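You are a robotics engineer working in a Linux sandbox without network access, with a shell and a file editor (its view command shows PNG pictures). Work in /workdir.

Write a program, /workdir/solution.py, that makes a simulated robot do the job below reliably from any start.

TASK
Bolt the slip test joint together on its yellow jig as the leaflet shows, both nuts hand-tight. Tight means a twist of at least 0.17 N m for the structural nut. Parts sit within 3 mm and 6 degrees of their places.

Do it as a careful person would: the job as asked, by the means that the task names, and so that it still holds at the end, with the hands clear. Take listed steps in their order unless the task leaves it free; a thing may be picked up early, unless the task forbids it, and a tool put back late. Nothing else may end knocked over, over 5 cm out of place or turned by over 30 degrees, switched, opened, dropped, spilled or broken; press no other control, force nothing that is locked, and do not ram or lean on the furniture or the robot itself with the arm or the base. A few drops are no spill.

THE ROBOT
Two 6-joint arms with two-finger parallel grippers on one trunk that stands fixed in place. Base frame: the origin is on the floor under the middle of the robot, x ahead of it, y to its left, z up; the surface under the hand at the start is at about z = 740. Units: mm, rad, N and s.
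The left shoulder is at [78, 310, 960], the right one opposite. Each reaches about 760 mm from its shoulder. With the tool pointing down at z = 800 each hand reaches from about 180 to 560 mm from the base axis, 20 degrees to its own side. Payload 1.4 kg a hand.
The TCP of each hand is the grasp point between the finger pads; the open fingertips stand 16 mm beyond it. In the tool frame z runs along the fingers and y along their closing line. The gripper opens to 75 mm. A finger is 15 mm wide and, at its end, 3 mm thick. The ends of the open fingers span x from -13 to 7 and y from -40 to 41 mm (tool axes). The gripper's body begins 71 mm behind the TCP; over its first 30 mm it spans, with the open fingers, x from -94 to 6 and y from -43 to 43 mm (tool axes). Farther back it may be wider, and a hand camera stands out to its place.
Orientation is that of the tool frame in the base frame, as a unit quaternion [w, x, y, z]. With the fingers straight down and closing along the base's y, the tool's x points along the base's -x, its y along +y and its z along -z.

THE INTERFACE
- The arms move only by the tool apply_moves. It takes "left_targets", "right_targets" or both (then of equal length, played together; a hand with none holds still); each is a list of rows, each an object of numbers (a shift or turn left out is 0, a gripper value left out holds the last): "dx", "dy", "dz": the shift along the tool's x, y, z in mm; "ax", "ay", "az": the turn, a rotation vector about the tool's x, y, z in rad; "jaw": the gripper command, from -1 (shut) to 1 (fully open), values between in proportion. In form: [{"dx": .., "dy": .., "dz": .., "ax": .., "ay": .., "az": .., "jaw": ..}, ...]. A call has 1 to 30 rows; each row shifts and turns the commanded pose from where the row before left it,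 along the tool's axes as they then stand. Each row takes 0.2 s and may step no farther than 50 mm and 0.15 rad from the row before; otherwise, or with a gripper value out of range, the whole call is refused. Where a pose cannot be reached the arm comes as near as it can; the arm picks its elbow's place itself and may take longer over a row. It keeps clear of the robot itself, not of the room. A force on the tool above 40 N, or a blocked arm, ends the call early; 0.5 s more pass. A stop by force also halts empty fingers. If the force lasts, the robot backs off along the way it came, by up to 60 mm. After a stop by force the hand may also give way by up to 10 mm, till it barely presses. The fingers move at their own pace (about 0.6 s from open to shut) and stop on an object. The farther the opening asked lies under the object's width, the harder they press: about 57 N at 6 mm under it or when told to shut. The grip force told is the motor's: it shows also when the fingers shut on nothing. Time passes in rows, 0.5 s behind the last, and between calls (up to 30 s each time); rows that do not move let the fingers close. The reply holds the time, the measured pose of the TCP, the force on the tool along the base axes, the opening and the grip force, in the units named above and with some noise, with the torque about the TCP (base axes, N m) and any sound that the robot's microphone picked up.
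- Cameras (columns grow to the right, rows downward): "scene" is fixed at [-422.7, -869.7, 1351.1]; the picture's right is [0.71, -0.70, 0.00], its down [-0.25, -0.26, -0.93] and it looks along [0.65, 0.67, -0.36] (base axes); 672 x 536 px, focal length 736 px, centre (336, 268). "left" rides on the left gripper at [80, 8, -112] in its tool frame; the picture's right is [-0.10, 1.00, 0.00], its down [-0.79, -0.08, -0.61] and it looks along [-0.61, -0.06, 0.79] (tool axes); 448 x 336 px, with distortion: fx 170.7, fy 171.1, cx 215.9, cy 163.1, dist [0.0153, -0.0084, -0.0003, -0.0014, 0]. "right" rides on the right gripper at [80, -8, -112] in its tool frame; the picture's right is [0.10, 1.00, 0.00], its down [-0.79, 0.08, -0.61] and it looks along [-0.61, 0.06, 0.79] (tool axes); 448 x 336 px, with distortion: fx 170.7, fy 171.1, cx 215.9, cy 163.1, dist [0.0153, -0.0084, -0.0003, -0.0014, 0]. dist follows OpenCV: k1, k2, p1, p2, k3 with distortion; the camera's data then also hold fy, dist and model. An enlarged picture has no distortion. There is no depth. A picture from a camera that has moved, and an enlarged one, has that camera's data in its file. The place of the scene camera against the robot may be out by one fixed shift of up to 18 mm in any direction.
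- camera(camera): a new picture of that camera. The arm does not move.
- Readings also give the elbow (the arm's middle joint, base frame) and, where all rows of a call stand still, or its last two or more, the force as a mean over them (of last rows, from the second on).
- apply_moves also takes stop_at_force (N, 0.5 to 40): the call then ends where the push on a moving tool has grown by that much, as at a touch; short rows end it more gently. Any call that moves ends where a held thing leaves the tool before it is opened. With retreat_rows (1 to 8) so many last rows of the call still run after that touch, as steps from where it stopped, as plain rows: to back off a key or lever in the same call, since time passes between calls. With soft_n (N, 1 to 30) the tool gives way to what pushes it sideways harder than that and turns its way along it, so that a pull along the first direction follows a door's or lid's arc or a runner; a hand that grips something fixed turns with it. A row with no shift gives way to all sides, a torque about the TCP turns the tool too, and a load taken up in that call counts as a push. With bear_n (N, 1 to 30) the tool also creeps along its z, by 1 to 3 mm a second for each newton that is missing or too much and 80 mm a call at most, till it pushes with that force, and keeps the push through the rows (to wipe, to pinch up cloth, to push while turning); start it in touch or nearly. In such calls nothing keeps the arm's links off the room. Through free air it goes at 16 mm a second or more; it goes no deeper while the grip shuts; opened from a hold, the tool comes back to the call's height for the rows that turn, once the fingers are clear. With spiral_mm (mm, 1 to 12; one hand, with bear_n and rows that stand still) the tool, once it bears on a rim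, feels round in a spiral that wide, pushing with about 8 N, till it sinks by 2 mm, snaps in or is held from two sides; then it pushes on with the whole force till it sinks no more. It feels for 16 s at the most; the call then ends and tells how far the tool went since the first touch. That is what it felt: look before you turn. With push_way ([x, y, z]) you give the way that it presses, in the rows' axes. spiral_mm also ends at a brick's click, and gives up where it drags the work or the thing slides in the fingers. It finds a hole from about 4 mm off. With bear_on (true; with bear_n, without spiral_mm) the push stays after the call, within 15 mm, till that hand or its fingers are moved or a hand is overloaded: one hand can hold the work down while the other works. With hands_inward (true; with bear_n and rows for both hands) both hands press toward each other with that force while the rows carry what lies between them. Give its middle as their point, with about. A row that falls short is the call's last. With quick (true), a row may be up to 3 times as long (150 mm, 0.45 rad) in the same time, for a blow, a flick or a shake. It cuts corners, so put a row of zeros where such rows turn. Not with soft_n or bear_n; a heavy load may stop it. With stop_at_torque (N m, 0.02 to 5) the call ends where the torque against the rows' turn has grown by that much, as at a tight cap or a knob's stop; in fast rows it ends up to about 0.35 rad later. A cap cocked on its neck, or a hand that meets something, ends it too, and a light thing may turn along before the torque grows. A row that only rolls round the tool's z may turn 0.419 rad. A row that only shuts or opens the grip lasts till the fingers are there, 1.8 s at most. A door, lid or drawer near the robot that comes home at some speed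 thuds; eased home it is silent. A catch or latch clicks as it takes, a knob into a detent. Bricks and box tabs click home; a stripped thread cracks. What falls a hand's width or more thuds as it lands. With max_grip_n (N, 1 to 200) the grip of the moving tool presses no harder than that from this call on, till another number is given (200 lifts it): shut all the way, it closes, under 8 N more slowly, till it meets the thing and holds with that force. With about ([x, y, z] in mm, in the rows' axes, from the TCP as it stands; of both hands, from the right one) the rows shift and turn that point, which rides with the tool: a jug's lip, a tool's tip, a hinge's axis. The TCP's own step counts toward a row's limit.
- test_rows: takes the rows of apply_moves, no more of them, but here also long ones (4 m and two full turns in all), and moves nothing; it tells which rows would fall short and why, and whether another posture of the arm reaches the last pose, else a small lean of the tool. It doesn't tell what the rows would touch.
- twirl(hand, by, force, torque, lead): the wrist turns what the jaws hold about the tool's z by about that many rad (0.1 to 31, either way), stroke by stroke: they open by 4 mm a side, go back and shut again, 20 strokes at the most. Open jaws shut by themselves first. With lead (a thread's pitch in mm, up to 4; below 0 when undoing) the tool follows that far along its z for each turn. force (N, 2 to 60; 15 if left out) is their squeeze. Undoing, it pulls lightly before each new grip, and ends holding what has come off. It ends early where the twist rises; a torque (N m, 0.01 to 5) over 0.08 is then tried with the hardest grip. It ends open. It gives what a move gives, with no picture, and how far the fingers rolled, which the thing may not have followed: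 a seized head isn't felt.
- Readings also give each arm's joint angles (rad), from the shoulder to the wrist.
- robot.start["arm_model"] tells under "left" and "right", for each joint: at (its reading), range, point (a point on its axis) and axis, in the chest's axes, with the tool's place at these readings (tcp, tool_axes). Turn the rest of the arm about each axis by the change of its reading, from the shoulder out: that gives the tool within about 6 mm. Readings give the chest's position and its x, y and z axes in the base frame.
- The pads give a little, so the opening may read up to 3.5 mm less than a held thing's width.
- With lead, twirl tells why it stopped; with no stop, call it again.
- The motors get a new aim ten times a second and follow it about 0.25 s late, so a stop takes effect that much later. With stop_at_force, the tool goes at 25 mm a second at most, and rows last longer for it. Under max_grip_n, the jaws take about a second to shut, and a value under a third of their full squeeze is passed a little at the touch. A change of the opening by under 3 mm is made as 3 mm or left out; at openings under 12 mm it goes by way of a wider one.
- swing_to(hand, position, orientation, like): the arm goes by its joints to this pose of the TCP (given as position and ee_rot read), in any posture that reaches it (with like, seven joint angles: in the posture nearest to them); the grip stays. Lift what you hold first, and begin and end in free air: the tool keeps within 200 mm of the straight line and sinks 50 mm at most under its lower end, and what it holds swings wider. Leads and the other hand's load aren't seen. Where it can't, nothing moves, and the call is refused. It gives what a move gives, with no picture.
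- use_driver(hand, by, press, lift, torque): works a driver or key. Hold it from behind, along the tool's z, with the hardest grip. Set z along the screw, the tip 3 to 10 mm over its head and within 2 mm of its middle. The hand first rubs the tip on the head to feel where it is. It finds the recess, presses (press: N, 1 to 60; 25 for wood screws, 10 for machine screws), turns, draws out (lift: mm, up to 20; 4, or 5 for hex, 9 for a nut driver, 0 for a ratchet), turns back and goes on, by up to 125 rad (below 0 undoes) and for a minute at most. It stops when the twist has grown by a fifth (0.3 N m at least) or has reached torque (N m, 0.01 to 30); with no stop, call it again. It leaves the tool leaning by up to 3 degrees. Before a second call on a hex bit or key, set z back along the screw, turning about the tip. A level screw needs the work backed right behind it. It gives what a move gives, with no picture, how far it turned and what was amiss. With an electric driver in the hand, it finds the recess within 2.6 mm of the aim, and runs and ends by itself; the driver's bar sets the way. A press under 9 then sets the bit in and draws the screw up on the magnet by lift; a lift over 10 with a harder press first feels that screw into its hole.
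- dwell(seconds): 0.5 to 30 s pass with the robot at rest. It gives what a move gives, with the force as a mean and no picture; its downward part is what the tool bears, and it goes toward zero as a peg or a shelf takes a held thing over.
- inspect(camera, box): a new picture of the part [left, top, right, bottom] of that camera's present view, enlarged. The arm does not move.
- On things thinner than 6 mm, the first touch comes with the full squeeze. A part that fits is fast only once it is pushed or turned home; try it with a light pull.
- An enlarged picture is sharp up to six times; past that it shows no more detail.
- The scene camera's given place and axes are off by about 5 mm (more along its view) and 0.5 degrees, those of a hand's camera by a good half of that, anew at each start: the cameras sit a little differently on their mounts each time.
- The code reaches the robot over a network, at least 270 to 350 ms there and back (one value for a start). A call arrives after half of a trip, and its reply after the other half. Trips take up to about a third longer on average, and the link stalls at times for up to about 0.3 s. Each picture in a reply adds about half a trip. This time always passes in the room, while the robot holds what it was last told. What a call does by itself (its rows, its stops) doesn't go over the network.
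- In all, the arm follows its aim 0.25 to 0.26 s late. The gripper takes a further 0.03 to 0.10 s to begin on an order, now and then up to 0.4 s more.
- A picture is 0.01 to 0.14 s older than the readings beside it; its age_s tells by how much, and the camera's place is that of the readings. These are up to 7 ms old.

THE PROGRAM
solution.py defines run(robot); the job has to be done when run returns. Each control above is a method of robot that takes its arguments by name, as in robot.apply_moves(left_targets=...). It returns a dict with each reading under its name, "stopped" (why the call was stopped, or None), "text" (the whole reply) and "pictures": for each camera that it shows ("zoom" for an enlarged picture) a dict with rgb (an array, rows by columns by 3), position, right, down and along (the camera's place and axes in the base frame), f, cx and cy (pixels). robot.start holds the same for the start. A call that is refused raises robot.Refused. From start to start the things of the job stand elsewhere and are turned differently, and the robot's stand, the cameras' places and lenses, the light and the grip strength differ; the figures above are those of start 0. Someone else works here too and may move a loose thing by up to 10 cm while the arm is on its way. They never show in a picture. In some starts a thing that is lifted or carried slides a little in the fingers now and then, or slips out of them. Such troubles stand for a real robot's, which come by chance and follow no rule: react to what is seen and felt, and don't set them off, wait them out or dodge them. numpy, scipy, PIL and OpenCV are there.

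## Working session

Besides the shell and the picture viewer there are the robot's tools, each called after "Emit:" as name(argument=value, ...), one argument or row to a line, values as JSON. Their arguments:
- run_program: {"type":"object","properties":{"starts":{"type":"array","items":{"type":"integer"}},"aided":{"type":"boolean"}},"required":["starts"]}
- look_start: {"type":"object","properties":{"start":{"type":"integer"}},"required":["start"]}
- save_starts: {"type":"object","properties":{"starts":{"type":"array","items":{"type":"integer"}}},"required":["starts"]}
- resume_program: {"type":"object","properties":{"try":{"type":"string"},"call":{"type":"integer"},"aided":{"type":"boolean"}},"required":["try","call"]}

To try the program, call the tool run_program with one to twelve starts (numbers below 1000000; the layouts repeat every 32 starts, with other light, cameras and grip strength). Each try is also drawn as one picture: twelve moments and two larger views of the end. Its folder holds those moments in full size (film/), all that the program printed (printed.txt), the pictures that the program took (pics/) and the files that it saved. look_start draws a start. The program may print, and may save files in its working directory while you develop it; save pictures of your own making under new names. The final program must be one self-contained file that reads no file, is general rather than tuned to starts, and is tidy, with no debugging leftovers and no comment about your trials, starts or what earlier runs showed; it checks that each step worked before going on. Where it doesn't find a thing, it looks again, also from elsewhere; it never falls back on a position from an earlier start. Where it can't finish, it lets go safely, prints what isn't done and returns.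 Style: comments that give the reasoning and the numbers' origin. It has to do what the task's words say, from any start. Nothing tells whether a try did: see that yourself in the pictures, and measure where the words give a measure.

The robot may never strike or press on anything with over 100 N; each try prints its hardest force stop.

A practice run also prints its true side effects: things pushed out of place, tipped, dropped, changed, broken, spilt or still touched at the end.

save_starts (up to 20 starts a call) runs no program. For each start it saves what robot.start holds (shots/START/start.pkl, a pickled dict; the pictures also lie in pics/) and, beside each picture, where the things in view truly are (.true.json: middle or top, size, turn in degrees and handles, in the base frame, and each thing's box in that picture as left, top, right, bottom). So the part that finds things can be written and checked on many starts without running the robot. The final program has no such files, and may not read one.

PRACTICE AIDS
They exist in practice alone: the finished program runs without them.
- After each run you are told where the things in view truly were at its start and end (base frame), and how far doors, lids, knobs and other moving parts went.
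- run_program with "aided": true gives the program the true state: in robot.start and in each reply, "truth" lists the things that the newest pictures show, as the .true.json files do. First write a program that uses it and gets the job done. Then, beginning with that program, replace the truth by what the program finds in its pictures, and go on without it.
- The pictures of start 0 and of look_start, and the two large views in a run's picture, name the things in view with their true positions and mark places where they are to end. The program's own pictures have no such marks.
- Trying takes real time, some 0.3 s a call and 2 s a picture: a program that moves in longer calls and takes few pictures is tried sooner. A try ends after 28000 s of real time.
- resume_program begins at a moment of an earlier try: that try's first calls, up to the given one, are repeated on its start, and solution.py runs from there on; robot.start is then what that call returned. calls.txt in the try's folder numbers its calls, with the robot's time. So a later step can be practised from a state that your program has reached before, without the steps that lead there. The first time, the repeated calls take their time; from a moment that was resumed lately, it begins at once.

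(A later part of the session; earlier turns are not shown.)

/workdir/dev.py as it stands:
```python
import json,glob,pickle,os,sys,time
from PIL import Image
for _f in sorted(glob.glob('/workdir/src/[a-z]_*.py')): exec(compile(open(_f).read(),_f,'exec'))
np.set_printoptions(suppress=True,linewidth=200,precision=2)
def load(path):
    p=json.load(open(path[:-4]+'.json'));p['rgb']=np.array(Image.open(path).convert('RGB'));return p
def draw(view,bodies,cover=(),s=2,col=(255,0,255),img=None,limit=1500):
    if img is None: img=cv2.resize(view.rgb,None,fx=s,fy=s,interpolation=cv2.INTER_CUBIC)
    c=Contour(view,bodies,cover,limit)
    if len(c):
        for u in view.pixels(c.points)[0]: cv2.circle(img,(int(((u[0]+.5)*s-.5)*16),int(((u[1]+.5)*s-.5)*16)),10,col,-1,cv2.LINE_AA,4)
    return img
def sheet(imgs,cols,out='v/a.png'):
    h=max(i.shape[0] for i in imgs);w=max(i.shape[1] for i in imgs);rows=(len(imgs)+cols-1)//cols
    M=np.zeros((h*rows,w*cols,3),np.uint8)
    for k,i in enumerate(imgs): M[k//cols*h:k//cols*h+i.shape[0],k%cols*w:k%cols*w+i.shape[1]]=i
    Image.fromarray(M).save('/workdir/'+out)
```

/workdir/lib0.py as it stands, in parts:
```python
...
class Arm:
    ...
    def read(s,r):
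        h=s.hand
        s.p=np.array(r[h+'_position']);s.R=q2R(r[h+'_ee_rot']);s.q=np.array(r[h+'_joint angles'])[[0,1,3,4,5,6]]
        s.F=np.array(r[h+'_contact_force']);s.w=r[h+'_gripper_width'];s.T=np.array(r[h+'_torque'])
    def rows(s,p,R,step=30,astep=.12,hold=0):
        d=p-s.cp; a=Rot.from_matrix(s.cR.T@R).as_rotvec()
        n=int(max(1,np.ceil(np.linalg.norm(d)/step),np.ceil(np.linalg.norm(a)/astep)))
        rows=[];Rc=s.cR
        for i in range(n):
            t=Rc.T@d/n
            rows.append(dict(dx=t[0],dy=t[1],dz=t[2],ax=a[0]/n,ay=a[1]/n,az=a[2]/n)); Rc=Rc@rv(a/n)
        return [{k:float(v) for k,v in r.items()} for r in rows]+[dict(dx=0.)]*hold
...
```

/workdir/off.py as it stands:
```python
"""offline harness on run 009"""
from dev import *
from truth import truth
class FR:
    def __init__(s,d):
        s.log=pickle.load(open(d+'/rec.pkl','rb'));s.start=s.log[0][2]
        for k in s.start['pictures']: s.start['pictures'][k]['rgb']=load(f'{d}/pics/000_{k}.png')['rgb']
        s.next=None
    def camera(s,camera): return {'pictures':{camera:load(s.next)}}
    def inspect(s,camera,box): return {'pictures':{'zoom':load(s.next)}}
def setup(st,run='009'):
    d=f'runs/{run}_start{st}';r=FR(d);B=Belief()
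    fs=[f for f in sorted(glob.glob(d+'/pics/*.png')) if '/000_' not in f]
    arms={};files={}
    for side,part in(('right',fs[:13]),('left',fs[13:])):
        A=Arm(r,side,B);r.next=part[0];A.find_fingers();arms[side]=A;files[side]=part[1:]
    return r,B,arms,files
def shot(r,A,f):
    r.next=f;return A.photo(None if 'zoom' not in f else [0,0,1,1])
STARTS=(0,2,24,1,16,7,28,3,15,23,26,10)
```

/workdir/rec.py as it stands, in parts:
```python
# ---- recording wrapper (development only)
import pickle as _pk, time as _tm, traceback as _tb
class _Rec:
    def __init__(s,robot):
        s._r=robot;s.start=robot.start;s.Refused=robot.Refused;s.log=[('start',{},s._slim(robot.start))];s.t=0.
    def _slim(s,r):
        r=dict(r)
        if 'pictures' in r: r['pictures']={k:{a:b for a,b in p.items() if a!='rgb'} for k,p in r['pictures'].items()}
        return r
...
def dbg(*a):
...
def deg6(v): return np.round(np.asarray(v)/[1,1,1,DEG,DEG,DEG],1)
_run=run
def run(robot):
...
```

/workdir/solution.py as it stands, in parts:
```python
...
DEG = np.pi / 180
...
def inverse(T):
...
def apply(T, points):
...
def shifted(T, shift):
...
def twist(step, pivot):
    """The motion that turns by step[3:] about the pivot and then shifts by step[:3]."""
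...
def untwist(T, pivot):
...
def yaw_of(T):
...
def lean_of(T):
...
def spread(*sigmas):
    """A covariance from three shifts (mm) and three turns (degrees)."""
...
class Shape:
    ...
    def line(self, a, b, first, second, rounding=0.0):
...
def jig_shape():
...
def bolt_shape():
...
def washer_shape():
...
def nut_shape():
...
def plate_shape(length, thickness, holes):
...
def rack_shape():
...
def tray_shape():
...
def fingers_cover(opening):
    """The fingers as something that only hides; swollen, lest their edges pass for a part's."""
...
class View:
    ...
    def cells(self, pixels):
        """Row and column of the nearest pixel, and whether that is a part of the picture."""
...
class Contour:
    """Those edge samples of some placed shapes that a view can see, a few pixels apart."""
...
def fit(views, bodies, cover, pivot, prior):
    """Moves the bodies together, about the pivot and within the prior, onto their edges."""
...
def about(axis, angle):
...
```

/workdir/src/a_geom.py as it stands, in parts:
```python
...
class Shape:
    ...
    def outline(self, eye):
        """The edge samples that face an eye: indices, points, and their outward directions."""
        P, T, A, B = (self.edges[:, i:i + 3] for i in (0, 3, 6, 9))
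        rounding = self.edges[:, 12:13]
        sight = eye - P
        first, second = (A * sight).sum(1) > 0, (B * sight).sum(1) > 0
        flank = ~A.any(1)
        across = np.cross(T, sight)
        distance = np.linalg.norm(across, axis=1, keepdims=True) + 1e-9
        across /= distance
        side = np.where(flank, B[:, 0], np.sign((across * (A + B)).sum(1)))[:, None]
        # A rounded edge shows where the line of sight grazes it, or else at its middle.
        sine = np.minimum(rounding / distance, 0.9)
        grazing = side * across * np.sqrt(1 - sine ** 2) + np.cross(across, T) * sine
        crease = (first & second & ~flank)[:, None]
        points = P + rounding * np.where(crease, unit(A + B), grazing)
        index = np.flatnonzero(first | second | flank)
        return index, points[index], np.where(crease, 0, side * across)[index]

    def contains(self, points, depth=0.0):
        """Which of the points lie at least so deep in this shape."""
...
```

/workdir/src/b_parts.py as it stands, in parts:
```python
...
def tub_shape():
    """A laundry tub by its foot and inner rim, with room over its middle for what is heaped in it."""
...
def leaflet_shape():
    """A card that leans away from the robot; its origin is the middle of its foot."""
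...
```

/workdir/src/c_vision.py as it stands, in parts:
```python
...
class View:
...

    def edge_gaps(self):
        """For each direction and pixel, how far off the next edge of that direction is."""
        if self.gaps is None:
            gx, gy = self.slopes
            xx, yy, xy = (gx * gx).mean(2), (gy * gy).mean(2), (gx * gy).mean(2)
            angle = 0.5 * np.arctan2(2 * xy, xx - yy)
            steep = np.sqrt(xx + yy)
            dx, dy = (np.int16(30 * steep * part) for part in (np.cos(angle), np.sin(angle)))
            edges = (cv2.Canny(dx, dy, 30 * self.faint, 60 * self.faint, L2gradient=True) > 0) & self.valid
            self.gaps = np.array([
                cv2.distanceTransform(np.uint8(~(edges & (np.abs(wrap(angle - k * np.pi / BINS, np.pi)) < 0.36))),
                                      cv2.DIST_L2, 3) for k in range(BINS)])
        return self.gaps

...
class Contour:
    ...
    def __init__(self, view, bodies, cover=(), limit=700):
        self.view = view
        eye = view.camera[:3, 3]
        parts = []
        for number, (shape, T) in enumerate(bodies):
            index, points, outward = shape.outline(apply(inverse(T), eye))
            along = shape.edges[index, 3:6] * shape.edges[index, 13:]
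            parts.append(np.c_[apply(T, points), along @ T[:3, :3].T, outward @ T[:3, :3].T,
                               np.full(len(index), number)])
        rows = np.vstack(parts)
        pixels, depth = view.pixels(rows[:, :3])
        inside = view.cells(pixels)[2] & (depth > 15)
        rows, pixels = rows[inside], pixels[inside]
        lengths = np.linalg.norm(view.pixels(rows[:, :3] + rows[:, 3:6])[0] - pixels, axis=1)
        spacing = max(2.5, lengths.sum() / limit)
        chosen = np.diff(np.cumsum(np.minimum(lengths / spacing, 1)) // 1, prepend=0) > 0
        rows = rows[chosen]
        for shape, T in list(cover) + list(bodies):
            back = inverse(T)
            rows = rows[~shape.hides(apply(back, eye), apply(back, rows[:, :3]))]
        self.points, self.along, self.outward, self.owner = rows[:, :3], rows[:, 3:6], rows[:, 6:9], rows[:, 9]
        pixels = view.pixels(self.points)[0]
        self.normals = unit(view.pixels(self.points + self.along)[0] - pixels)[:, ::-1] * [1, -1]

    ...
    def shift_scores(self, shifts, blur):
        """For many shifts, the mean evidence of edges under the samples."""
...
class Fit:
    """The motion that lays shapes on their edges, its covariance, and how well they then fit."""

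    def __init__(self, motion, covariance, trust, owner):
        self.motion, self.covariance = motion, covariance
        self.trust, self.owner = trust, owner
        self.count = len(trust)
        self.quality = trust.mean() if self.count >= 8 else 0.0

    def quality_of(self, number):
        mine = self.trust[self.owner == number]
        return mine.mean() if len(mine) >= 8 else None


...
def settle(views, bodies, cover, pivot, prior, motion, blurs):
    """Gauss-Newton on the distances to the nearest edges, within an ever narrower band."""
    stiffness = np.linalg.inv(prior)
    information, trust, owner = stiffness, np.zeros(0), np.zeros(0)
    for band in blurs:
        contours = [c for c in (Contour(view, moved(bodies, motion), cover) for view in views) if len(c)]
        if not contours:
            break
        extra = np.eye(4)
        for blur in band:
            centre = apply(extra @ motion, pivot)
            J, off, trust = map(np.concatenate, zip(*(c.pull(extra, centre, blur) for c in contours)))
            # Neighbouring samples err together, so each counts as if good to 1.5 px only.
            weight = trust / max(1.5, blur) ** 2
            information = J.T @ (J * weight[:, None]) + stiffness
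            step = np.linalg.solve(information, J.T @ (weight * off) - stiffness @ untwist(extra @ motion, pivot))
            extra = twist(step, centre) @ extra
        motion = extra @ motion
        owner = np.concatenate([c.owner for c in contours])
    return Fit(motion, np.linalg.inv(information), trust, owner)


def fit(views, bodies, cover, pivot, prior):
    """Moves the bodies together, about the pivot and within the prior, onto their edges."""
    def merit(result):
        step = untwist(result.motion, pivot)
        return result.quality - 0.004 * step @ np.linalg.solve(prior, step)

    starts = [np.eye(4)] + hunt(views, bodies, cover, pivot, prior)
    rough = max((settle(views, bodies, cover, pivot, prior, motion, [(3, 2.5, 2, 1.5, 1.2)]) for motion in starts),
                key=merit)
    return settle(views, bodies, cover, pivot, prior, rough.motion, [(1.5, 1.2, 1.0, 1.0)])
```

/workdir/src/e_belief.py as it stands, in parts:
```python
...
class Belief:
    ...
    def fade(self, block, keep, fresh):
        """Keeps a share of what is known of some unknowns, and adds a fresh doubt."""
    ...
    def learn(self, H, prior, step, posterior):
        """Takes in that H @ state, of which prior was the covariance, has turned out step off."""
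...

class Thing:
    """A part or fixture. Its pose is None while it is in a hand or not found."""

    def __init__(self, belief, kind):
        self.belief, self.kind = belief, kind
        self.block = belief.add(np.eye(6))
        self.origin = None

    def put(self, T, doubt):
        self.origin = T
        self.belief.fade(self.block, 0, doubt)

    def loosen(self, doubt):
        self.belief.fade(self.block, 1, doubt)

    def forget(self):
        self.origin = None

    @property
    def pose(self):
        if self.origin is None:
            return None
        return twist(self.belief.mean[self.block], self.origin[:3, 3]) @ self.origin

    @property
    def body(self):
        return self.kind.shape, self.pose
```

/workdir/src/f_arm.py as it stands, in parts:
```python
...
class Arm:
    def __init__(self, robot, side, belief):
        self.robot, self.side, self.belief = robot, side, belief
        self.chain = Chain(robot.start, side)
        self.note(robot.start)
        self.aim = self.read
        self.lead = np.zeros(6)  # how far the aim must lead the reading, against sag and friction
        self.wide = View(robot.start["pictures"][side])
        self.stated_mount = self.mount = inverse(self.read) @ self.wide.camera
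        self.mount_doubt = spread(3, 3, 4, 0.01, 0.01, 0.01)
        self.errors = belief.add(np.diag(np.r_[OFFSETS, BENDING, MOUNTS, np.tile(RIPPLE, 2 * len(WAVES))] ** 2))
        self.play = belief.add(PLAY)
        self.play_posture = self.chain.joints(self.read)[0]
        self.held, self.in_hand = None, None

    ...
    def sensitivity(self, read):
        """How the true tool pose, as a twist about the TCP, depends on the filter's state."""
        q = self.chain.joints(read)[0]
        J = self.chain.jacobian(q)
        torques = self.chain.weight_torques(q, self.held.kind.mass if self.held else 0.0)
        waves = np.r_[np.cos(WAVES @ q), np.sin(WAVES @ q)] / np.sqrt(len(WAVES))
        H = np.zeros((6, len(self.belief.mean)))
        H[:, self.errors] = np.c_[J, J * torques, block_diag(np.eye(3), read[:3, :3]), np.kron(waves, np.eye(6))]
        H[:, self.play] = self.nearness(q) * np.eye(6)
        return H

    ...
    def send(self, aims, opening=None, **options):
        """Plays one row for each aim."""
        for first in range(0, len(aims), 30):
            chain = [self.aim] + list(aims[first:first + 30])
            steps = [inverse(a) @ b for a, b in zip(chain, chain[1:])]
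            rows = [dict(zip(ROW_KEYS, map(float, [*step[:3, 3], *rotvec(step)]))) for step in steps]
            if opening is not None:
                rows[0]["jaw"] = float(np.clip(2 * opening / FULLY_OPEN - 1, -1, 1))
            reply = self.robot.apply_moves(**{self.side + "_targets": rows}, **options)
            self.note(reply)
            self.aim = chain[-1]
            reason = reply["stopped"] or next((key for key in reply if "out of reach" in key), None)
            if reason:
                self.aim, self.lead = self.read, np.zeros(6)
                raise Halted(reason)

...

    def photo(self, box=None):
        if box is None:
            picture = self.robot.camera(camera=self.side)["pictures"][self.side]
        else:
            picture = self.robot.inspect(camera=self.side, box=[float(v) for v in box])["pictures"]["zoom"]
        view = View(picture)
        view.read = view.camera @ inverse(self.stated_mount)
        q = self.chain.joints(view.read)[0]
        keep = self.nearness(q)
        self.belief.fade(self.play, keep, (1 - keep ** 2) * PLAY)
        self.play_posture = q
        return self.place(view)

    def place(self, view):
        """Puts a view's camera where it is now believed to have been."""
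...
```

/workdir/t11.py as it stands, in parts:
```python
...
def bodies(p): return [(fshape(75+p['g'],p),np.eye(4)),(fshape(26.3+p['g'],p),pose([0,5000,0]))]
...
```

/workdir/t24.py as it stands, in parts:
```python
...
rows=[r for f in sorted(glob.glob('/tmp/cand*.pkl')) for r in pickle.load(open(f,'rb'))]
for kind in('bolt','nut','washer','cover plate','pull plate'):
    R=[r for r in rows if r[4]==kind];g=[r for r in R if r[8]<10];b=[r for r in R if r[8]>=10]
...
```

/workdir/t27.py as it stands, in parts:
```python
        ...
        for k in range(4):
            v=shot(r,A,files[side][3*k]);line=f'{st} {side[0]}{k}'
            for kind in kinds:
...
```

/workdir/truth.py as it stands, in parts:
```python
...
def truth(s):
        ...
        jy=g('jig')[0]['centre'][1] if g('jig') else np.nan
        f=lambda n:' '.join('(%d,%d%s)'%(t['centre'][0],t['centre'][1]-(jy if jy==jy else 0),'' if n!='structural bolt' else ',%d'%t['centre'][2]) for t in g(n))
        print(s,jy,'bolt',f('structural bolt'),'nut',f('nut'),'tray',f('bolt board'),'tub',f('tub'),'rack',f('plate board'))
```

```bash
cd /workdir && python - <<'E'
from truth import truth
for s in (0,5,9):
  for t in truth(s):
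    if 'dust' in t['name']: print({k:v for k,v in t.items() if k in('centre','corners','top_z','size')})
print(sorted({t['name'] for s in range(32) for t in truth(s)}))
E
cat > build.py <<'E'
"""build.py [tail.py ...]: solution.py = src/*.py (+ debugging tails). Lines ending in #dbg are kept only with tails."""
import glob,sys
text=''.join(open(f).read() for f in sorted(glob.glob('/workdir/src/[a-z]_*.py')))
if len(sys.argv)==1: text=''.join(l for l in text.splitlines(True) if not l.rstrip().endswith('#dbg'))
for f in sys.argv[1:]: text+='\n\n'+open(f).read()
compile(text,'solution.py','exec')
open('/workdir/solution.py','w').write(text);print(text.count('\n'),'lines')
E
python - <<'E'
p='/workdir/src/e_belief.py';s=open(p).read()
a=s.index('class Thing:')
s=s[:a]+'''def lever(offset):
    """Restates a twist about a pivot that lies at an offset from its own."""
    return np.block([[np.eye(3), np.cross(np.eye(3), offset).T], [np.zeros((3, 3)), np.eye(3)]])


class Thing:
    """A part or fixture. A part that is fitted on the jig goes along with that."""

    def __init__(self, belief):
        self.belief = belief
        self.block = belief.add(np.eye(6))
        self.kind = self.origin = self.base = None

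    def put(self, T, doubt, base=None):
        self.base = base
        self.origin = inverse(base.pose) @ T if base else T
        self.belief.fade(self.block, 0, doubt)

    def loosen(self, doubt):
        self.belief.fade(self.block, 1, doubt)

    @property
    def pose(self):
        T = self.base.pose @ self.origin if self.base else self.origin
        return twist(self.belief.mean[self.block], T[:3, 3]) @ T

    @property
    def body(self):
        return self.kind.shape, self.pose

    @property
    def corners(self):
        return apply(self.pose, self.kind.corners)

    @property
    def middle(self):
        return apply(self.pose, self.kind.middle)

    def sensitivity(self):
        """How the pose, as a twist about its origin, depends on the filter's state."""
        H = np.zeros((6, len(self.belief.mean)))
        H[:, self.block] = np.eye(6)
        if self.base:
            H[:, self.base.block] = lever(self.pose[:3, 3] - self.base.pose[:3, 3])
        return H
'''
open(p,'w').write(s)
E
cat > src/g_scene.py <<'E'

# ---------------------------------------------------------------------------
# What is on the table: finding it, and keeping track of it.
# ---------------------------------------------------------------------------

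TABLE = 740.0
# Shares of a shape's edges that must show: to follow a thing, and to believe in a new one.
GOOD_FIT, SURE_FIT = 0.45, 0.56
PICTURE_NOISE = spread(0.3, 0.3, 0.3, 0.15, 0.15, 0.15)


def painted(rgb, paint):
    """Which pixels may show that paint. The bounds are wide, since light and glare vary."""
    red, green, blue = np.moveaxis(rgb.astype(np.float32), -1, 0)
    total, light = red + green + blue + 60, rgb.max(-1)
    warm, yellow = (red - green) / total, (green - blue) / total
    if paint == "brass":
        return (yellow > 0.07) & (warm > 0)
    if paint == "red":
        return (warm > 0.035) & (yellow < 0.06)
    grey = (np.abs(warm) < 0.06) & (np.abs(yellow) < 0.05)
    return grey & (light < 105 if paint == "black" else light > 70)


class Kind:
    """What all things of one sort share. Fixtures have neither paint nor mass.

    Things look the same after a turn by 2 pi / alike. Each stance is a way in which they
    can rest, given as their pose over a point of the surface that bears them.
    """

    def __init__(self, name, shape, alike=1, paint=None, mass=0.0, stances=(np.eye(4),)):
        self.name, self.shape, self.alike = name, shape, alike
        self.paint, self.mass, self.stances = paint, mass, stances
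        self.corners = np.vstack([corners for corners, _, _ in shape.solids])
        self.middle = (self.corners.min(0) + self.corners.max(0)) / 2
        self.radius = np.linalg.norm(self.corners - self.middle, axis=1).max()
        spots = np.random.default_rng(0).uniform(self.corners.min(0), self.corners.max(0), (600, 3))
        self.spots = spots[shape.contains(spots, 1.2)][:24]


# A lying bolt rests on its head and its tip, 12 and 8 mm from its axis and 43 mm apart.
LYING = pose((-23, 0, 12.9), about(1, np.pi / 2 + np.arctan(4 / 43)) @ about(2, np.pi / 2))

JIG = Kind("jig", jig_shape())
TRAY = Kind("tray", tray_shape())
RACK = Kind("rack", rack_shape())
TUB = Kind("tub", tub_shape())
LEAFLET = Kind("leaflet", leaflet_shape())
# The masses (kg) are those of steel.
BOLT = Kind("bolt", bolt_shape(), 6, "black", 0.11, (np.eye(4), LYING))
WASHER = Kind("washer", washer_shape(), 36, "steel", 0.015)
NUT = Kind("nut", nut_shape(), 6, "brass", 0.03)
COVER = Kind("cover plate", plate_shape(116, 6, (30, -30)), 2, "steel", 0.25)
PULL = Kind("pull plate", plate_shape(120, 10, (32,)), 1, "red", 0.45)


class Ground:
    """The height of whatever stands on the table, on a grid of 1 mm."""

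    CORNER, SIZE = np.array([0.0, -900.0]), np.array([1100, 1800])

    def __init__(self, things):
        heights = np.full(self.SIZE, TABLE, np.float32)
        solids = [apply(thing.pose, corners) for thing in things for corners, _, _ in thing.kind.shape.solids]
        for corners in sorted(solids, key=lambda corners: corners[:, 2].max()):
            hull = cv2.convexHull(np.int32(16 * (corners[:, :2] - self.CORNER)[:, ::-1]).copy())
            cv2.fillConvexPoly(heights, hull, float(corners[:, 2].max()), shift=4)
        self.swollen = {0: heights}

    def under(self, points, reach=0):
        """The greatest height within reach (mm) of some points."""
        if reach not in self.swollen:
            disc = cv2.getStructuringElement(cv2.MORPH_ELLIPSE, (2 * reach + 1,) * 2)
            self.swollen[reach] = cv2.dilate(self.swollen[0], disc)
        row, column = (np.clip(points[..., k] - self.CORNER[k] + 0.5, 0, self.SIZE[k] - 1).astype(int) for k in (0, 1))
        return self.swollen[reach][row, column]


def silhouette(view, bodies):
    mask = np.zeros(view.valid.shape, np.uint8)
    for shape, T in bodies:
        for corners, _, _ in shape.solids:
            pixels, depth = view.pixels(apply(T, corners))
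            if depth.min() > 5:
                cv2.fillConvexPoly(mask, cv2.convexHull(np.int32(pixels)), 1)
    return mask > 0


def sweep(view, allowed, ground, kind, stance, yaws, area):
    """The likeliest poses of a thing in an area (x from, x to, y from, y to), on allowed pixels."""
    stride = float(np.clip(kind.radius / 14, 2.5, 7))
    if yaws is None:
        period = 2 * np.pi / (kind.alike if stance[2, 2] > 0.5 else 1)
        yaws = np.arange(0, period - 0.01, 2.2 * stride / kind.radius)
    # A plate bridges what is under it, a small part rests on what is under its middle.
    feet = np.c_[np.zeros(15), np.linspace(-55, 55, 15), np.zeros(15)] if kind.radius > 40 else np.zeros((1, 3))
    ticks = np.arange(-45, 45, stride) + stride / 2
    patch = np.array([(x, y, TABLE + 8) for x in ticks for y in ticks])
    found = []
    for corner in np.mgrid[area[0]:area[1]:90, area[2]:area[3]:90, :1].reshape(3, -1).T:
        pixels, depth = view.pixels(corner + patch + [45, 45, 0])
        in_sight = (corner + patch + [45, 45, 0])[view.cells(pixels)[2] & (depth > 50)]
        for yaw in yaws if len(in_sight) else ():
            T = pose(turn=yaw) @ stance
            places = np.c_[in_sight[:, :2], ground.under(in_sight[:, None] + feet @ about(2, yaw).T).max(1)]
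            row, column, valid = view.cells(view.pixels(places[:, None] + apply(T, kind.spots[:6]))[0])
            places = places[((allowed[row, column] & valid).mean(1) >= 0.5) & (places[:, 2] < TABLE + 60)]
            if not len(places):
                continue
            # The edges that face the camera hardly change within one patch, so they are worked out once.
            anchor = places[len(places) // 2]
            contour = Contour(view, [(kind.shape, shifted(T, anchor))], limit=70 + kind.radius)
            if len(contour) < 15:
                continue
            blur = max(1.4, 0.55 * stride * view.focal[0] / np.linalg.norm(anchor - view.camera[:3, 3]))
            scores = contour.shift_scores(places - anchor, blur)
            for _ in range(3):
                best = scores.argmax()
                found.append((scores[best], shifted(T, places[best])))
                scores[np.linalg.norm(places - places[best], axis=1) < 15] = 0
    kept = []
    for score, T in sorted(found, key=lambda item: -item[0]):
        apart = [np.abs(apply(T, kind.spots) - apply(other, kind.spots)).max() for other in kept]
        if score > 0.16 and len(kept) < 6 and min(apart, default=99) > 20:
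            kept.append(T)
    return kept, spread(2 * stride, 2 * stride, 0.7, 0.2, 0.2, 2 * stride / kind.radius / DEG)


class Scene:
    def __init__(self, belief):
        self.belief = belief
        self.things, self.spares = [], []

    def add(self, kind, T, doubt, base=None):
        thing = self.spares.pop() if self.spares else Thing(self.belief)
        thing.kind = kind
        thing.put(T, doubt, base)
        self.things.append(thing)
        return thing

    def remove(self, thing):
        self.things.remove(thing)
        self.spares.append(thing)

    def loose(self, kind):
        return [thing for thing in self.things if thing.kind is kind and not thing.base]

    def fixtures(self):
        return [thing for thing in self.things if not thing.kind.paint]

    def cover(self, arm, view, but=None):
        """All that might hide something in a view."""
        return [thing.body for thing in self.things if thing is not but] + arm.bodies(view.tool)

    def compare(self, arm, view, thing):
        """Fits a thing near where it is believed to be."""
        pivot = thing.pose[:3, 3]
        H = thing.sensitivity() - lever(pivot - arm.place(view).tool[:3, 3]) @ arm.sensitivity(view.read)
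        prior = H @ self.belief.covariance @ H.T + PICTURE_NOISE
        result = fit([view], [thing.body], self.cover(arm, view, thing), pivot, prior)
        result.lesson = (H, prior, untwist(result.motion, pivot), result.covariance)
        return result

    def measure(self, arm, view, thing, least=25):
        """Learns from a view where a thing is. Tells whether it is there, or None if too little of it shows."""
        result = self.compare(arm, view, thing)
        dbg("   measure", thing.kind.name, "q", result.quality, "n", result.count, deg6(result.lesson[2]), "chi", chi(result))  #dbg
        if result.count < least:
            return None
        if result.quality > GOOD_FIT:
            self.belief.learn(*result.lesson)
            arm.place(view)
        return bool(result.quality > GOOD_FIT)

    def crowded(self, kind, T):
        """Whether a thing at this pose would stand in one that is known."""
        spots = apply(T, kind.spots)
        for other in self.things:
            local = apply(inverse(other.pose), spots)
            if other.kind.shape.contains(local, 1.0).mean() > 0.15:
                return True
            if other.kind.paint and np.linalg.norm(other.middle - apply(T, kind.middle)) < 15:
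                return True
        return False

    def discover(self, arm, view, kinds, area, yaws=None):
        """Adds the things of some kinds that show in a view and are not yet known."""
        arm.place(view)
        parts = [thing.body for thing in self.things if thing.kind.paint]
        free = ~silhouette(view, parts + arm.bodies(view.tool))
        found = []
        for kind in kinds:
            allowed = free & painted(view.rgb, kind.paint) if kind.paint else view.valid
            ground = Ground(self.fixtures() if kind.paint else [])
            for stance in kind.stances:
                places, doubt = sweep(view, allowed, ground, kind, stance, yaws, area)
                for T in (T for T in places if not self.crowded(kind, T)):
                    trial = self.add(kind, T, doubt)
                    result = self.compare(arm, view, trial)
                    self.remove(trial)
                    row, column, valid = view.cells(view.pixels(apply(result.motion @ T, kind.spots))[0])
                    shown = (allowed[row, column] & valid).mean()
                    if result.quality > SURE_FIT and result.count > 40 and shown > 0.6:
                        found.append((result.quality, kind, T, doubt))
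        new = []
        for quality, kind, T, doubt in sorted(found, key=lambda item: -item[0]):
            if not self.crowded(kind, T) and (kind.paint or not self.loose(kind)):
                new.append(self.add(kind, T, doubt))
                self.measure(arm, view, new[-1])
                dbg("  new", kind.name, "q", quality, new[-1].pose[:3, 3], yaw_of(T) / DEG, lean_of(T) / DEG)  #dbg
        return new
E
python - <<'E'
p='/workdir/src/f_arm.py';s=open(p).read()
s=s.replace("self.held.kind.mass if self.held","self.held.mass if self.held")
s=s.replace("self.held, self.in_hand = None, None","self.held, self.in_hand = None, None  # the kind of part in the fingers, and its pose in the tool frame")
s=s.replace('''    def photo(self''','''    def bodies(self, tool):
        return [(fingers_cover(self.opening), tool)] + ([(self.held.shape, tool @ self.in_hand)] if self.held else [])

    def photo(self''')
s=s.replace("self.aim, self.lead = self.read, np.zeros(6)","self.aim = twist(self.lead, self.read[:3, 3]) @ self.read")
open(p,'w').write(s)
E
cat >> dev.py <<'E'
VERB=[False]
def dbg(*a):
    if VERB[0]: print(' '.join(str(np.round(x,2).tolist()) if isinstance(x,(np.ndarray,float)) else str(x) for x in a))
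def deg6(v): return np.round(np.asarray(v)/[1,1,1,DEG,DEG,DEG],1)
def chi(r): H,P,s,C=r.lesson;return float(np.sqrt(s@np.linalg.solve(P,s)))
E
sed -i 's/^_run=run/def chi(r): H,P,s,C=r.lesson;return float(np.sqrt(s@np.linalg.solve(P,s)))\n_run=run/' rec.py
cat > t28.py <<'E'
from off import *
NAME={BOLT:'structural bolt',NUT:'nut',WASHER:'washer',COVER:'cover',PULL:'pull',TUB:'tub'}
NEED={BOLT:2,NUT:2,WASHER:4,COVER:2,PULL:2}
JY={0:-50,2:-50,24:-100,1:50,16:0,7:0,28:50,3:-100,15:-50,23:100,26:0,10:0}
for st in map(int,sys.argv[1:]):
    r,B,arms,files=setup(st);S=Scene(B);TR=truth(st);t0=time.time();jy=JY[st];when={}
    FX={('right',0):[(JIG,(460,640,-180,180)),(TRAY,(470,650,jy-345,jy-165))],('right',1):[(TUB,(510,690,jy-580,jy-400))],('right',3):[(LEAFLET,(640,820,jy-70,jy+110))],('left',0):[(RACK,(460,640,jy+180,jy+360))]}
    for side in('right','left'):
        A=arms[side]
        for k in range(4):
            v=shot(r,A,files[side][3*k])
            for th in S.fixtures(): S.measure(A,v,th,80)
            for kind,area in FX.get((side,k),[]): S.discover(A,v,[kind],area,np.arange(-20,21,5)*DEG)
            if (side,k)==('right',0): continue
            for tile in(1,2):
                v=shot(r,A,files[side][3*k+tile])
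                for th in S.fixtures(): S.measure(A,v,th,120)
                kinds=[q for q in((BOLT,NUT,WASHER) if side=='right' else (BOLT,COVER,PULL)) if len(S.loose(q))<NEED[q]]
                for th in S.discover(A,v,kinds,(300,840,-540,270) if side=='right' else (300,750,0,540)): when[th]=f'{side[0]}{k}'
    to=pose([550,jy,740])@inverse(S.loose(JIG)[0].pose);line=f'{st} {time.time()-t0:.0f}s '+str([t.kind.name for t in S.fixtures()])
    for kind in NEED:
        line+=f'\n    {kind.name} {len(S.loose(kind))}/{NEED[kind]}:'
        for th in S.loose(kind):
            p=apply(to,th.middle);d=min([np.linalg.norm(p[:2]-t_['centre'][:2]) for t_ in TR if NAME[kind] in t_['name']]+[99])
            line+=f' {when[th]}({p[0]:.0f},{p[1]:.0f},{p[2]:.0f}) d{d:.0f}'+(' L' if lean_of(th.pose)>1 else '')+(f' yaw{yaw_of(th.pose)/DEG:.0f}' if kind is PULL else '')
    print(line.replace('\n    ',' | '),flush=True)
E
(OMP_NUM_THREADS=1 timeout 570 python t28.py 0 2 24 3 15 23 > /tmp/o1 2>&1 &  OMP_NUM_THREADS=1 timeout 570 python t28.py 1 16 7 28 26 10 > /tmp/o2 2>&1; wait); cat /tmp/o1 /tmp/o2
```

```text
{'centre': [503.0, 485.0, 756.0], 'corners': [[430.0, 553.0, 741.0], [413.0, 478.0, 747.0], [565.0, 422.0, 757.0], [593.0, 554.0, 747.0]], 'top_z': 802.0}
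{'centre': [503.0, 535.0, 756.0], 'corners': [[430.0, 603.0, 741.0], [413.0, 528.0, 747.0], [565.0, 472.0, 757.0], [593.0, 604.0, 747.0]], 'top_z': 802.0}
['blue t-shirt', 'bolt board', 'cover plate', 'hardened washer', 'laundry tub', 'plate board', 'pull plate', 'slip joint jig', 'structural bolt', 'structural nut', 'yellow duster']
/workdir/src/g_scene.py:108: RuntimeWarning: Mean of empty slice.
  places = places[((allowed[row, column] & valid).mean(1) >= 0.5) & (places[:, 2] < TABLE + 60)]
numpy/_core/_methods.py:136: RuntimeWarning: invalid value encountered in divide
  ret = um.true_divide(
0 29s ['jig', 'tray', 'tub', 'rack'] | bolt 2/2: r1(360,-271,768) d1 r2(721,-269,750) d1 L | nut 1/2: r1(540,-372,754) d1 | washer 4/4: r1(553,-236,759) d0 r1(483,-232,759) d1 r1(479,-302,759) d0 r3(549,-306,759) d1 | cover plate 2/2: l0(507,185,760) d2 l0(426,186,760) d1 | pull plate 3/2: l1(452,130,753) d99 yaw-88 l2(666,182,762) d1 yaw2 l2(586,183,762) d1 yaw-178
2 37s ['jig', 'tray', 'tub', 'rack'] | bolt 2/2: r1(403,-299,768) d1 r1(402,-299,768) d1 | nut 1/2: r2(580,-375,753) d0 | washer 4/4: r1(540,-305,759) d0 r1(470,-305,759) d0 r1(541,-235,759) d1 r1(471,-235,759) d1 | cover plate 2/2: l0(428,188,759) d0 l0(508,198,759) d1 | pull plate 2/2: l0(587,207,762) d1 yaw-173 l3(667,217,761) d1 yaw7
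24 38s ['jig', 'tray', 'tub', 'rack'] | bolt 2/2: r1(465,-409,775) d1 r2(729,-396,750) d2 L | nut 2/2: r1(544,-426,753) d1 r2(586,-421,753) d1 | washer 4/4: r1(550,-349,759) d1 r1(484,-274,758) d0 r1(480,-344,759) d1 r1(554,-278,759) d1 | cover plate 2/2: l0(514,181,759) d1 l0(433,181,759) d0 | pull plate 1/2: l3(594,181,761) d1 yaw178
3 34s ['jig', 'tray', 'tub', 'rack'] | bolt 3/2: r1(383,-313,768) d0 r2(656,-309,774) d1 r2(669,-307,767) d14 | nut 2/2: r1(489,-404,753) d1 r1(565,-429,753) d1 | washer 4/4: r1(528,-357,759) d1 r1(531,-288,759) d1 r1(461,-284,759) d1 r1(458,-354,759) d0 | cover plate 2/2: l0(430,182,760) d1 l0(509,191,760) d0 | pull plate 2/2: l3(589,200,762) d1 yaw-172 l3(668,209,762) d0 yaw8
15 32s ['jig', 'tray', 'tub', 'rack'] | bolt 2/2: r1(403,-443,768) d1 r2(657,-117,767) d0 | nut 2/2: r1(574,-369,754) d0 r1(575,-369,753) d1 | washer 4/4: r1(532,-229,759) d0 r1(533,-300,759) d1 r1(462,-230,759) d0 r1(463,-301,759) d1 | cover plate 2/2: l0(506,196,759) d1 l0(426,198,759) d1 | pull plate 2/2: l0(586,194,762) d1 yaw177 l3(666,193,761) d1 yaw-3
23 36s ['jig', 'tray', 'tub', 'rack'] | bolt 2/2: r1(409,-127,768) d0 r2(637,-69,773) d3 | nut 3/2: r1(500,-230,754) d0 r1(580,-225,753) d1 r1(581,-225,753) d1 | washer 4/4: r1(470,-155,759) d0 r1(540,-155,759) d0 r1(541,-85,759) d1 r1(470,-85,759) d0 | cover plate 2/2: l0(508,358,760) d1 l0(428,364,760) d0 | pull plate 2/2: l0(588,352,762) d1 yaw177 l3(667,347,762) d0 yaw-3
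/workdir/src/g_scene.py:108: RuntimeWarning: Mean of empty slice.
  places = places[((allowed[row, column] & valid).mean(1) >= 0.5) & (places[:, 2] < TABLE + 60)]
numpy/_core/_methods.py:136: RuntimeWarning: invalid value encountered in divide
  ret = um.true_divide(
1 27s ['jig', 'tray', 'tub', 'rack'] | bolt 5/2: r2(758,-212,768) d1 r2(723,-292,768) d1 r2(721,-292,768) d3 r2(726,-293,767) d2 r2(756,-212,768) d3 | nut 2/2: r1(581,-280,753) d0 r1(582,-281,753) d1 | washer 4/4: r1(535,-203,759) d1 r1(532,-133,759) d1 r1(462,-137,759) d1 r1(465,-207,759) d1 | cover plate 2/2: l0(515,294,760) d0 l0(435,296,760) d0 | pull plate 2/2: l0(595,291,762) d0 yaw179 l3(676,289,761) d1 yaw-1
16 33s ['jig', 'tray', 'tub', 'rack'] | bolt 2/2: r1(410,-283,768) d1 r1(410,-283,768) d0 | nut 1/2: r1(581,-325,754) d1 | washer 4/4: r1(470,-255,759) d0 r1(540,-255,759) d0 r1(541,-185,759) d1 r1(470,-185,759) d0 | cover plate 2/2: l0(512,276,760) d1 l0(432,276,760) d1 | pull plate 2/2: l2(592,276,762) d1 yaw180 l3(672,275,762) d1 yaw-0
7 39s ['jig', 'tray', 'tub', 'rack'] | bolt 2/2: r1(389,-301,768) d0 r2(634,150,767) d0 | nut 1/2: r2(581,-325,753) d1 | washer 4/4: r1(541,-255,759) d1 r1(471,-185,758) d1 r1(541,-185,758) d1 r1(471,-255,759) d1 | cover plate 2/2: l0(508,285,760) d1 l0(428,291,760) d1 | pull plate 2/2: l0(588,279,762) d1 yaw174 l3(668,273,762) d1 yaw-6
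28 35s ['jig', 'tray', 'tub', 'rack'] | bolt 2/2: r2(661,-277,775) d1 r2(675,-279,767) d15 | nut 1/2: r1(535,-271,753) d1 | washer 4/4: r1(540,-123,759) d1 r1(539,-193,759) d1 r1(470,-122,759) d1 r1(469,-192,759) d1 | cover plate 2/2: l0(512,309,760) d1 l0(432,313,760) d1 | pull plate 2/2: l0(592,304,762) d1 yaw176 l2(671,282,762) d18 yaw-4
26 28s ['jig', 'tray', 'tub', 'rack'] | bolt 4/2: r2(701,-267,768) d1 r2(626,-342,775) d1 r2(625,-342,775) d0 r2(690,-267,775) d12 | nut 2/2: r1(581,-325,753) d1 r2(491,-325,753) d1 | washer 4/4: r1(541,-255,759) d1 r1(541,-185,758) d1 r1(471,-255,758) d1 r1(471,-185,758) d1 | cover plate 2/2: l0(512,273,760) d1 l0(432,268,760) d0 | pull plate 2/2: l0(592,277,762) d1 yaw-176 l2(672,282,762) d1 yaw4
10 35s ['jig', 'tray', 'tub', 'rack'] | bolt 3/2: r2(750,-278,767) d1 r2(749,-278,768) d2 r2(760,-279,767) d9 | nut 1/2: r1(592,-334,754) d1 | washer 4/4: r1(552,-265,759) d1 r1(482,-265,759) d1 r1(551,-194,759) d1 r1(481,-195,759) d0 | cover plate 2/2: l0(506,307,760) d1 l0(427,321,760) d1 | pull plate 2/2: l0(585,293,762) d1 yaw171 l2(662,278,762) d1 yaw-9
```

```bash
cd /workdir && python - <<'E'
p='/workdir/src/g_scene.py';s=open(p).read()
s=s.replace("GOOD_FIT, SURE_FIT = 0.45, 0.56","GOOD_FIT, SURE_FIT = 0.45, 0.6")
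s=s.replace("        return (warm > 0.035) & (yellow < 0.06)","        return ((warm > 0.035) | (light > 225)) & (yellow < 0.055)")
s=s.replace('''            row, column, valid = view.cells(view.pixels(places[:, None] + apply(T, kind.spots[:6]))[0])
            places = places[((allowed[row, column] & valid).mean(1) >= 0.5) & (places[:, 2] < TABLE + 60)]
''','''            if kind.paint:
                shown = view.share(allowed, places[:, None] + apply(T, kind.spots[:6]))
                places = places[(shown >= 0.5) & (places[:, 2] < TABLE + 60)]
''')
s=s.replace('''        apart = [np.abs(apply(T, kind.spots) - apply(other, kind.spots)).max() for other in kept]
        if score > 0.16 and len(kept) < 6 and min(apart, default=99) > 20:
''','''        # The same place is tried again only with the thing turned end for end.
        rivals = [other for other in kept if np.linalg.norm(apply(T - other, kind.middle)) < 15]
        if score > 0.16 and len(kept) < 7 and all(np.trace(T[:3, :3] @ other[:3, :3].T) < 0 for other in rivals):
''')
a=s.index('    def crowded(')
s=s[:a]+'''    def plausible(self, arm, view, paint, kind, T):
        """Whether a part at this pose would show its paint, and stand neither in nor behind what is known."""
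        spots = apply(T, kind.spots)
        taken = silhouette(view, [thing.body for thing in self.things if thing.kind.paint] + arm.bodies(view.tool))
        return view.share(paint & ~taken, spots) > 0.6 and not any(
            thing.kind.shape.contains(apply(inverse(thing.pose), spots), 1.5).mean() > 0.15 for thing in self.things)

    def discover(self, arm, view, kinds, area, yaws=None):
        """Adds the things of some kinds that show in a view and are not yet known."""
        free = ~silhouette(view, arm.bodies(arm.place(view).tool))
        found = []
        for kind in kinds:
            paint = painted(view.rgb, kind.paint) & free
            ground = Ground(self.fixtures() if kind.paint else [])
            for stance in kind.stances:
                places, doubt = sweep(view, paint, ground, kind, stance, yaws, area)
                for T in places:
                    if not kind.paint or self.plausible(arm, view, paint, kind, T):
                        trial = self.add(kind, T, doubt)
                        result = self.compare(arm, view, trial)
                        self.remove(trial)
                        if result.count > 40:
                            found.append((result.merit, kind, paint, T, result.motion @ T, doubt))
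        new = []
        for merit, kind, paint, T, fitted, doubt in sorted(found, key=lambda item: -item[0]):
            if (merit > SURE_FIT and self.plausible(arm, view, paint, kind, fitted) if kind.paint
                    else merit > GOOD_FIT and not self.loose(kind)):
                new.append(self.add(kind, T, doubt))
                self.measure(arm, view, new[-1])
                dbg("  new", kind.name, "q", merit, new[-1].pose[:3, 3], yaw_of(T) / DEG, lean_of(T) / DEG)  #dbg
        return new
'''
open(p,'w').write(s)
p='/workdir/src/c_vision.py';s=open(p).read()
s=s.replace('''    def edge_gaps(self):''','''    def share(self, mask, points):
        """The share of some points that fall on a mask's pixels."""
        row, column, valid = self.cells(self.pixels(points)[0])
        return (mask[row, column] & valid).mean(-1)

    def edge_gaps(self):''')
s=s.replace('''    def __init__(self, motion, covariance, trust, owner):
        self.motion, self.covariance = motion, covariance
        self.trust, self.owner = trust, owner
        self.count = len(trust)
        self.quality = trust.mean() if self.count >= 8 else 0.0

    def quality_of(self, number):
        mine = self.trust[self.owner == number]
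        return mine.mean() if len(mine) >= 8 else None
''','''    def __init__(self, motion, covariance, trust, surprise):
        self.motion, self.covariance = motion, covariance
        self.count = len(trust)
        self.quality = trust.mean() if self.count >= 8 else 0.0
        self.merit = self.quality - 0.004 * surprise
''')
s=s.replace('''    information, trust, owner = stiffness, np.zeros(0), np.zeros(0)''','''    information, trust = stiffness, np.zeros(0)''')
s=s.replace('''        owner = np.concatenate([c.owner for c in contours])
    return Fit(motion, np.linalg.inv(information), trust, owner)''','''    step = untwist(motion, pivot)
    return Fit(motion, np.linalg.inv(information), trust, step @ stiffness @ step)''')
s=s.replace('''    def merit(result):
        step = untwist(result.motion, pivot)
        return result.quality - 0.004 * step @ np.linalg.solve(prior, step)

''','')
s=s.replace("                key=merit)","                key=lambda result: result.merit)")
s=s.replace('''        for number, (shape, T) in enumerate(bodies):''','''        for shape, T in bodies:''')
s=s.replace('''            index, points, outward = shape.outline(apply(inverse(T), eye))''','''            index, points = shape.outline(apply(inverse(T), eye))''')
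s=s.replace('''            parts.append(np.c_[apply(T, points), along @ T[:3, :3].T, outward @ T[:3, :3].T,
                               np.full(len(index), number)])''','''            parts.append(np.c_[apply(T, points), along @ T[:3, :3].T])''')
s=s.replace("self.points, self.along, self.outward, self.owner = rows[:, :3], rows[:, 3:6], rows[:, 6:9], rows[:, 9]","self.points, self.along = rows[:, :3], rows[:, 3:]")
open(p,'w').write(s)
p='/workdir/src/a_geom.py';s=open(p).read()
s=s.replace('''        """The edge samples that face an eye: indices, points, and their outward directions."""''','''        """The indices and points of the edge samples that face an eye."""''')
s=s.replace("        return index, points[index], np.where(crease, 0, side * across)[index]","        return index, points[index]")
open(p,'w').write(s)
s=open('t28.py').read()
s=s.replace("f' {when[th]}({p[0]:.0f},{p[1]:.0f},{p[2]:.0f}) d{d:.0f}'","f' {when[th]}'+(f'({p[0]:.0f},{p[1]:.0f},{p[2]:.0f}) d{d:.0f}' if d>3 else '')").replace("str([t.kind.name for t in S.fixtures()])","str(len(S.fixtures()))+str([apply(to,t.pose[:3,3])[:2].round()-[0,jy] for t in S.loose(LEAFLET)+S.loose(TUB)]).replace('array','')")
open('t28.py','w').write(s)
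E
(OMP_NUM_THREADS=1 timeout 570 python t28.py 0 2 24 3 15 23 > /tmp/o1 2>&1 &  OMP_NUM_THREADS=1 timeout 570 python t28.py 1 16 7 28 26 10 > /tmp/o2 2>&1; wait); cat /tmp/o1 /tmp/o2
```

```text
0 31s 5[([724.,  36.]), ([ 602., -485.])] | bolt 2/2: r1 r3 L | nut 1/2: r1 | washer 4/4: r1 r1 r1 r3 | cover plate 2/2: l0 l0 | pull plate 2/2: l2 yaw1 l2 yaw-179
2 36s 5[([725.,  38.]), ([ 601., -485.])] | bolt 2/2: r1 r2 L | nut 1/2: r1 | washer 4/4: r1 r1 r1 r1 | cover plate 2/2: l0 l0 | pull plate 2/2: l0 yaw-173 l2 yaw-173
24 30s 5[([733.,  14.]), ([ 601., -485.])] | bolt 2/2: r1 r2 L | nut 2/2: r1 r2 | washer 4/4: r1 r1 r1 r1 | cover plate 2/2: l0 l0 | pull plate 2/2: l2 yaw179 l2 yaw179
3 37s 5[([725., -37.]), ([ 602., -485.])] | bolt 2/2: r1 r2 | nut 2/2: r1 r1 | washer 4/4: r1 r1 r1 r1 | cover plate 2/2: l0 l0 | pull plate 2/2: l2 yaw-173 l2 yaw7
15 39s 5[([732., -15.]), ([ 601., -485.])] | bolt 2/2: r1 r2 | nut 1/2: r1 | washer 4/4: r1 r1 r1 r1 | cover plate 2/2: l0 l0 | pull plate 2/2: l0 yaw178 l3 yaw-2
23 34s 5[([733.,  -5.]), ([ 601., -484.])] | bolt 2/2: r1 r2 | nut 2/2: r1 r1 | washer 4/4: r1 r1 r1 r1 | cover plate 2/2: l0 l0 | pull plate 2/2: l0 yaw177 l2 yaw-3
1 33s 5[([723.,   0.]), ([ 601., -485.])] | bolt 2/2: r2 r2 | nut 2/2: r1 r1 | washer 4/4: r1 r1 r1 r1 | cover plate 2/2: l0 l0 | pull plate 2/2: l0 yaw178 l2 yaw-2
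16 34s 5[([729.,  21.]), ([ 602., -485.])] | bolt 2/2: r1 r3 | nut 1/2: r1 | washer 4/4: r1 r1 r1 r1 | cover plate 2/2: l0 l0 | pull plate 2/2: l2 yaw180 l3 yaw-0
7 39s 5[([729.,  16.]), ([ 601., -484.])] | bolt 2/2: r1 l2 | nut 2/2: r2 r2 | washer 4/4: r1 r1 r1 r1 | cover plate 2/2: l0 l0 | pull plate 2/2: l0 yaw175 l2 yaw-6
28 36s 5[([724.,   0.]), ([ 603., -485.])] | bolt 2/2: r2 r2 | nut 1/2: r1 | washer 4/4: r1 r1 r1 r1 | cover plate 2/2: l0 l0 | pull plate 2/2: l0 yaw176 l3 yaw-4
26 30s 5[([735., -17.]), ([ 602., -485.])] | bolt 2/2: r2 r2 | nut 2/2: r1 r2 | washer 4/4: r1 r1 r1 r1 | cover plate 2/2: l0 l0 | pull plate 2/2: l0 yaw-176 l2 yaw4
10 39s 5[([731., -22.]), ([ 602., -485.])] | bolt 2/2: r2 r2(676,-202,767) d12 | nut 1/2: r1 | washer 4/4: r1 r1 r1 r1 | cover plate 2/2: l0 l0 | pull plate 2/2: l0 yaw170 l2 yaw-10
```

```bash
cd /workdir && cat > t29.py <<'E'
from off import *
out=[]
for st,jy in((16,0),(0,-50),(10,0)):
    r,B,arms,files=setup(st);S=Scene(B);A=arms['right']
    for k in range(2):
        v=shot(r,A,files['right'][3*k])
        for th in S.fixtures(): S.measure(A,v,th,80)
        if k==0:
            for kind,area in [(JIG,(460,640,-180,180)),(TRAY,(470,650,jy-345,jy-165))]: S.discover(A,v,[kind],area,np.arange(-20,21,5)*DEG)
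    v=shot(r,A,files['right'][4]);paint=painted(v.rgb,'brass')
    pl,doubt=sweep(v,paint,Ground(S.fixtures()),NUT,np.eye(4),None,(300,840,-540,270))
    for T in pl:
        th=S.add(NUT,T,doubt);res=S.compare(A,v,th);S.remove(th);print(st,T[:3,3].round(),round(yaw_of(T)/DEG),round(res.merit,2),res.count,v.share(paint,apply(res.motion@T,NUT.spots)),S.plausible(A,v,paint,NUT,res.motion@T))
    out.append(draw(v,[(NUT.shape,T) for T in pl] or [S.things[0].body],s=1.3))
sheet(out,3)
E
python t29.py
```

```text
16 [ 489. -331.  748.] 0 0.73 100 0.55 False
16 [ 579. -334.  748.] 0 0.7 78 1.0 True
16 [ 529. -261.  758.] 41 0.41 81 0.2 False
0 [ 559. -354.  748.] 21 0.75 85 0.8 True
0 [ 514. -356.  748.] 0 0.79 98 0.55 False
10 [ 604. -339.  748.] 0 0.8 74 1.0 True
10 [ 521. -321.  748.] 0 0.81 95 0.55 False
10 [ 554. -269.  758.] 41 0.4 86 0.55 False
10 [ 619. -344.  748.] 41 0.77 71 1.0 True
```

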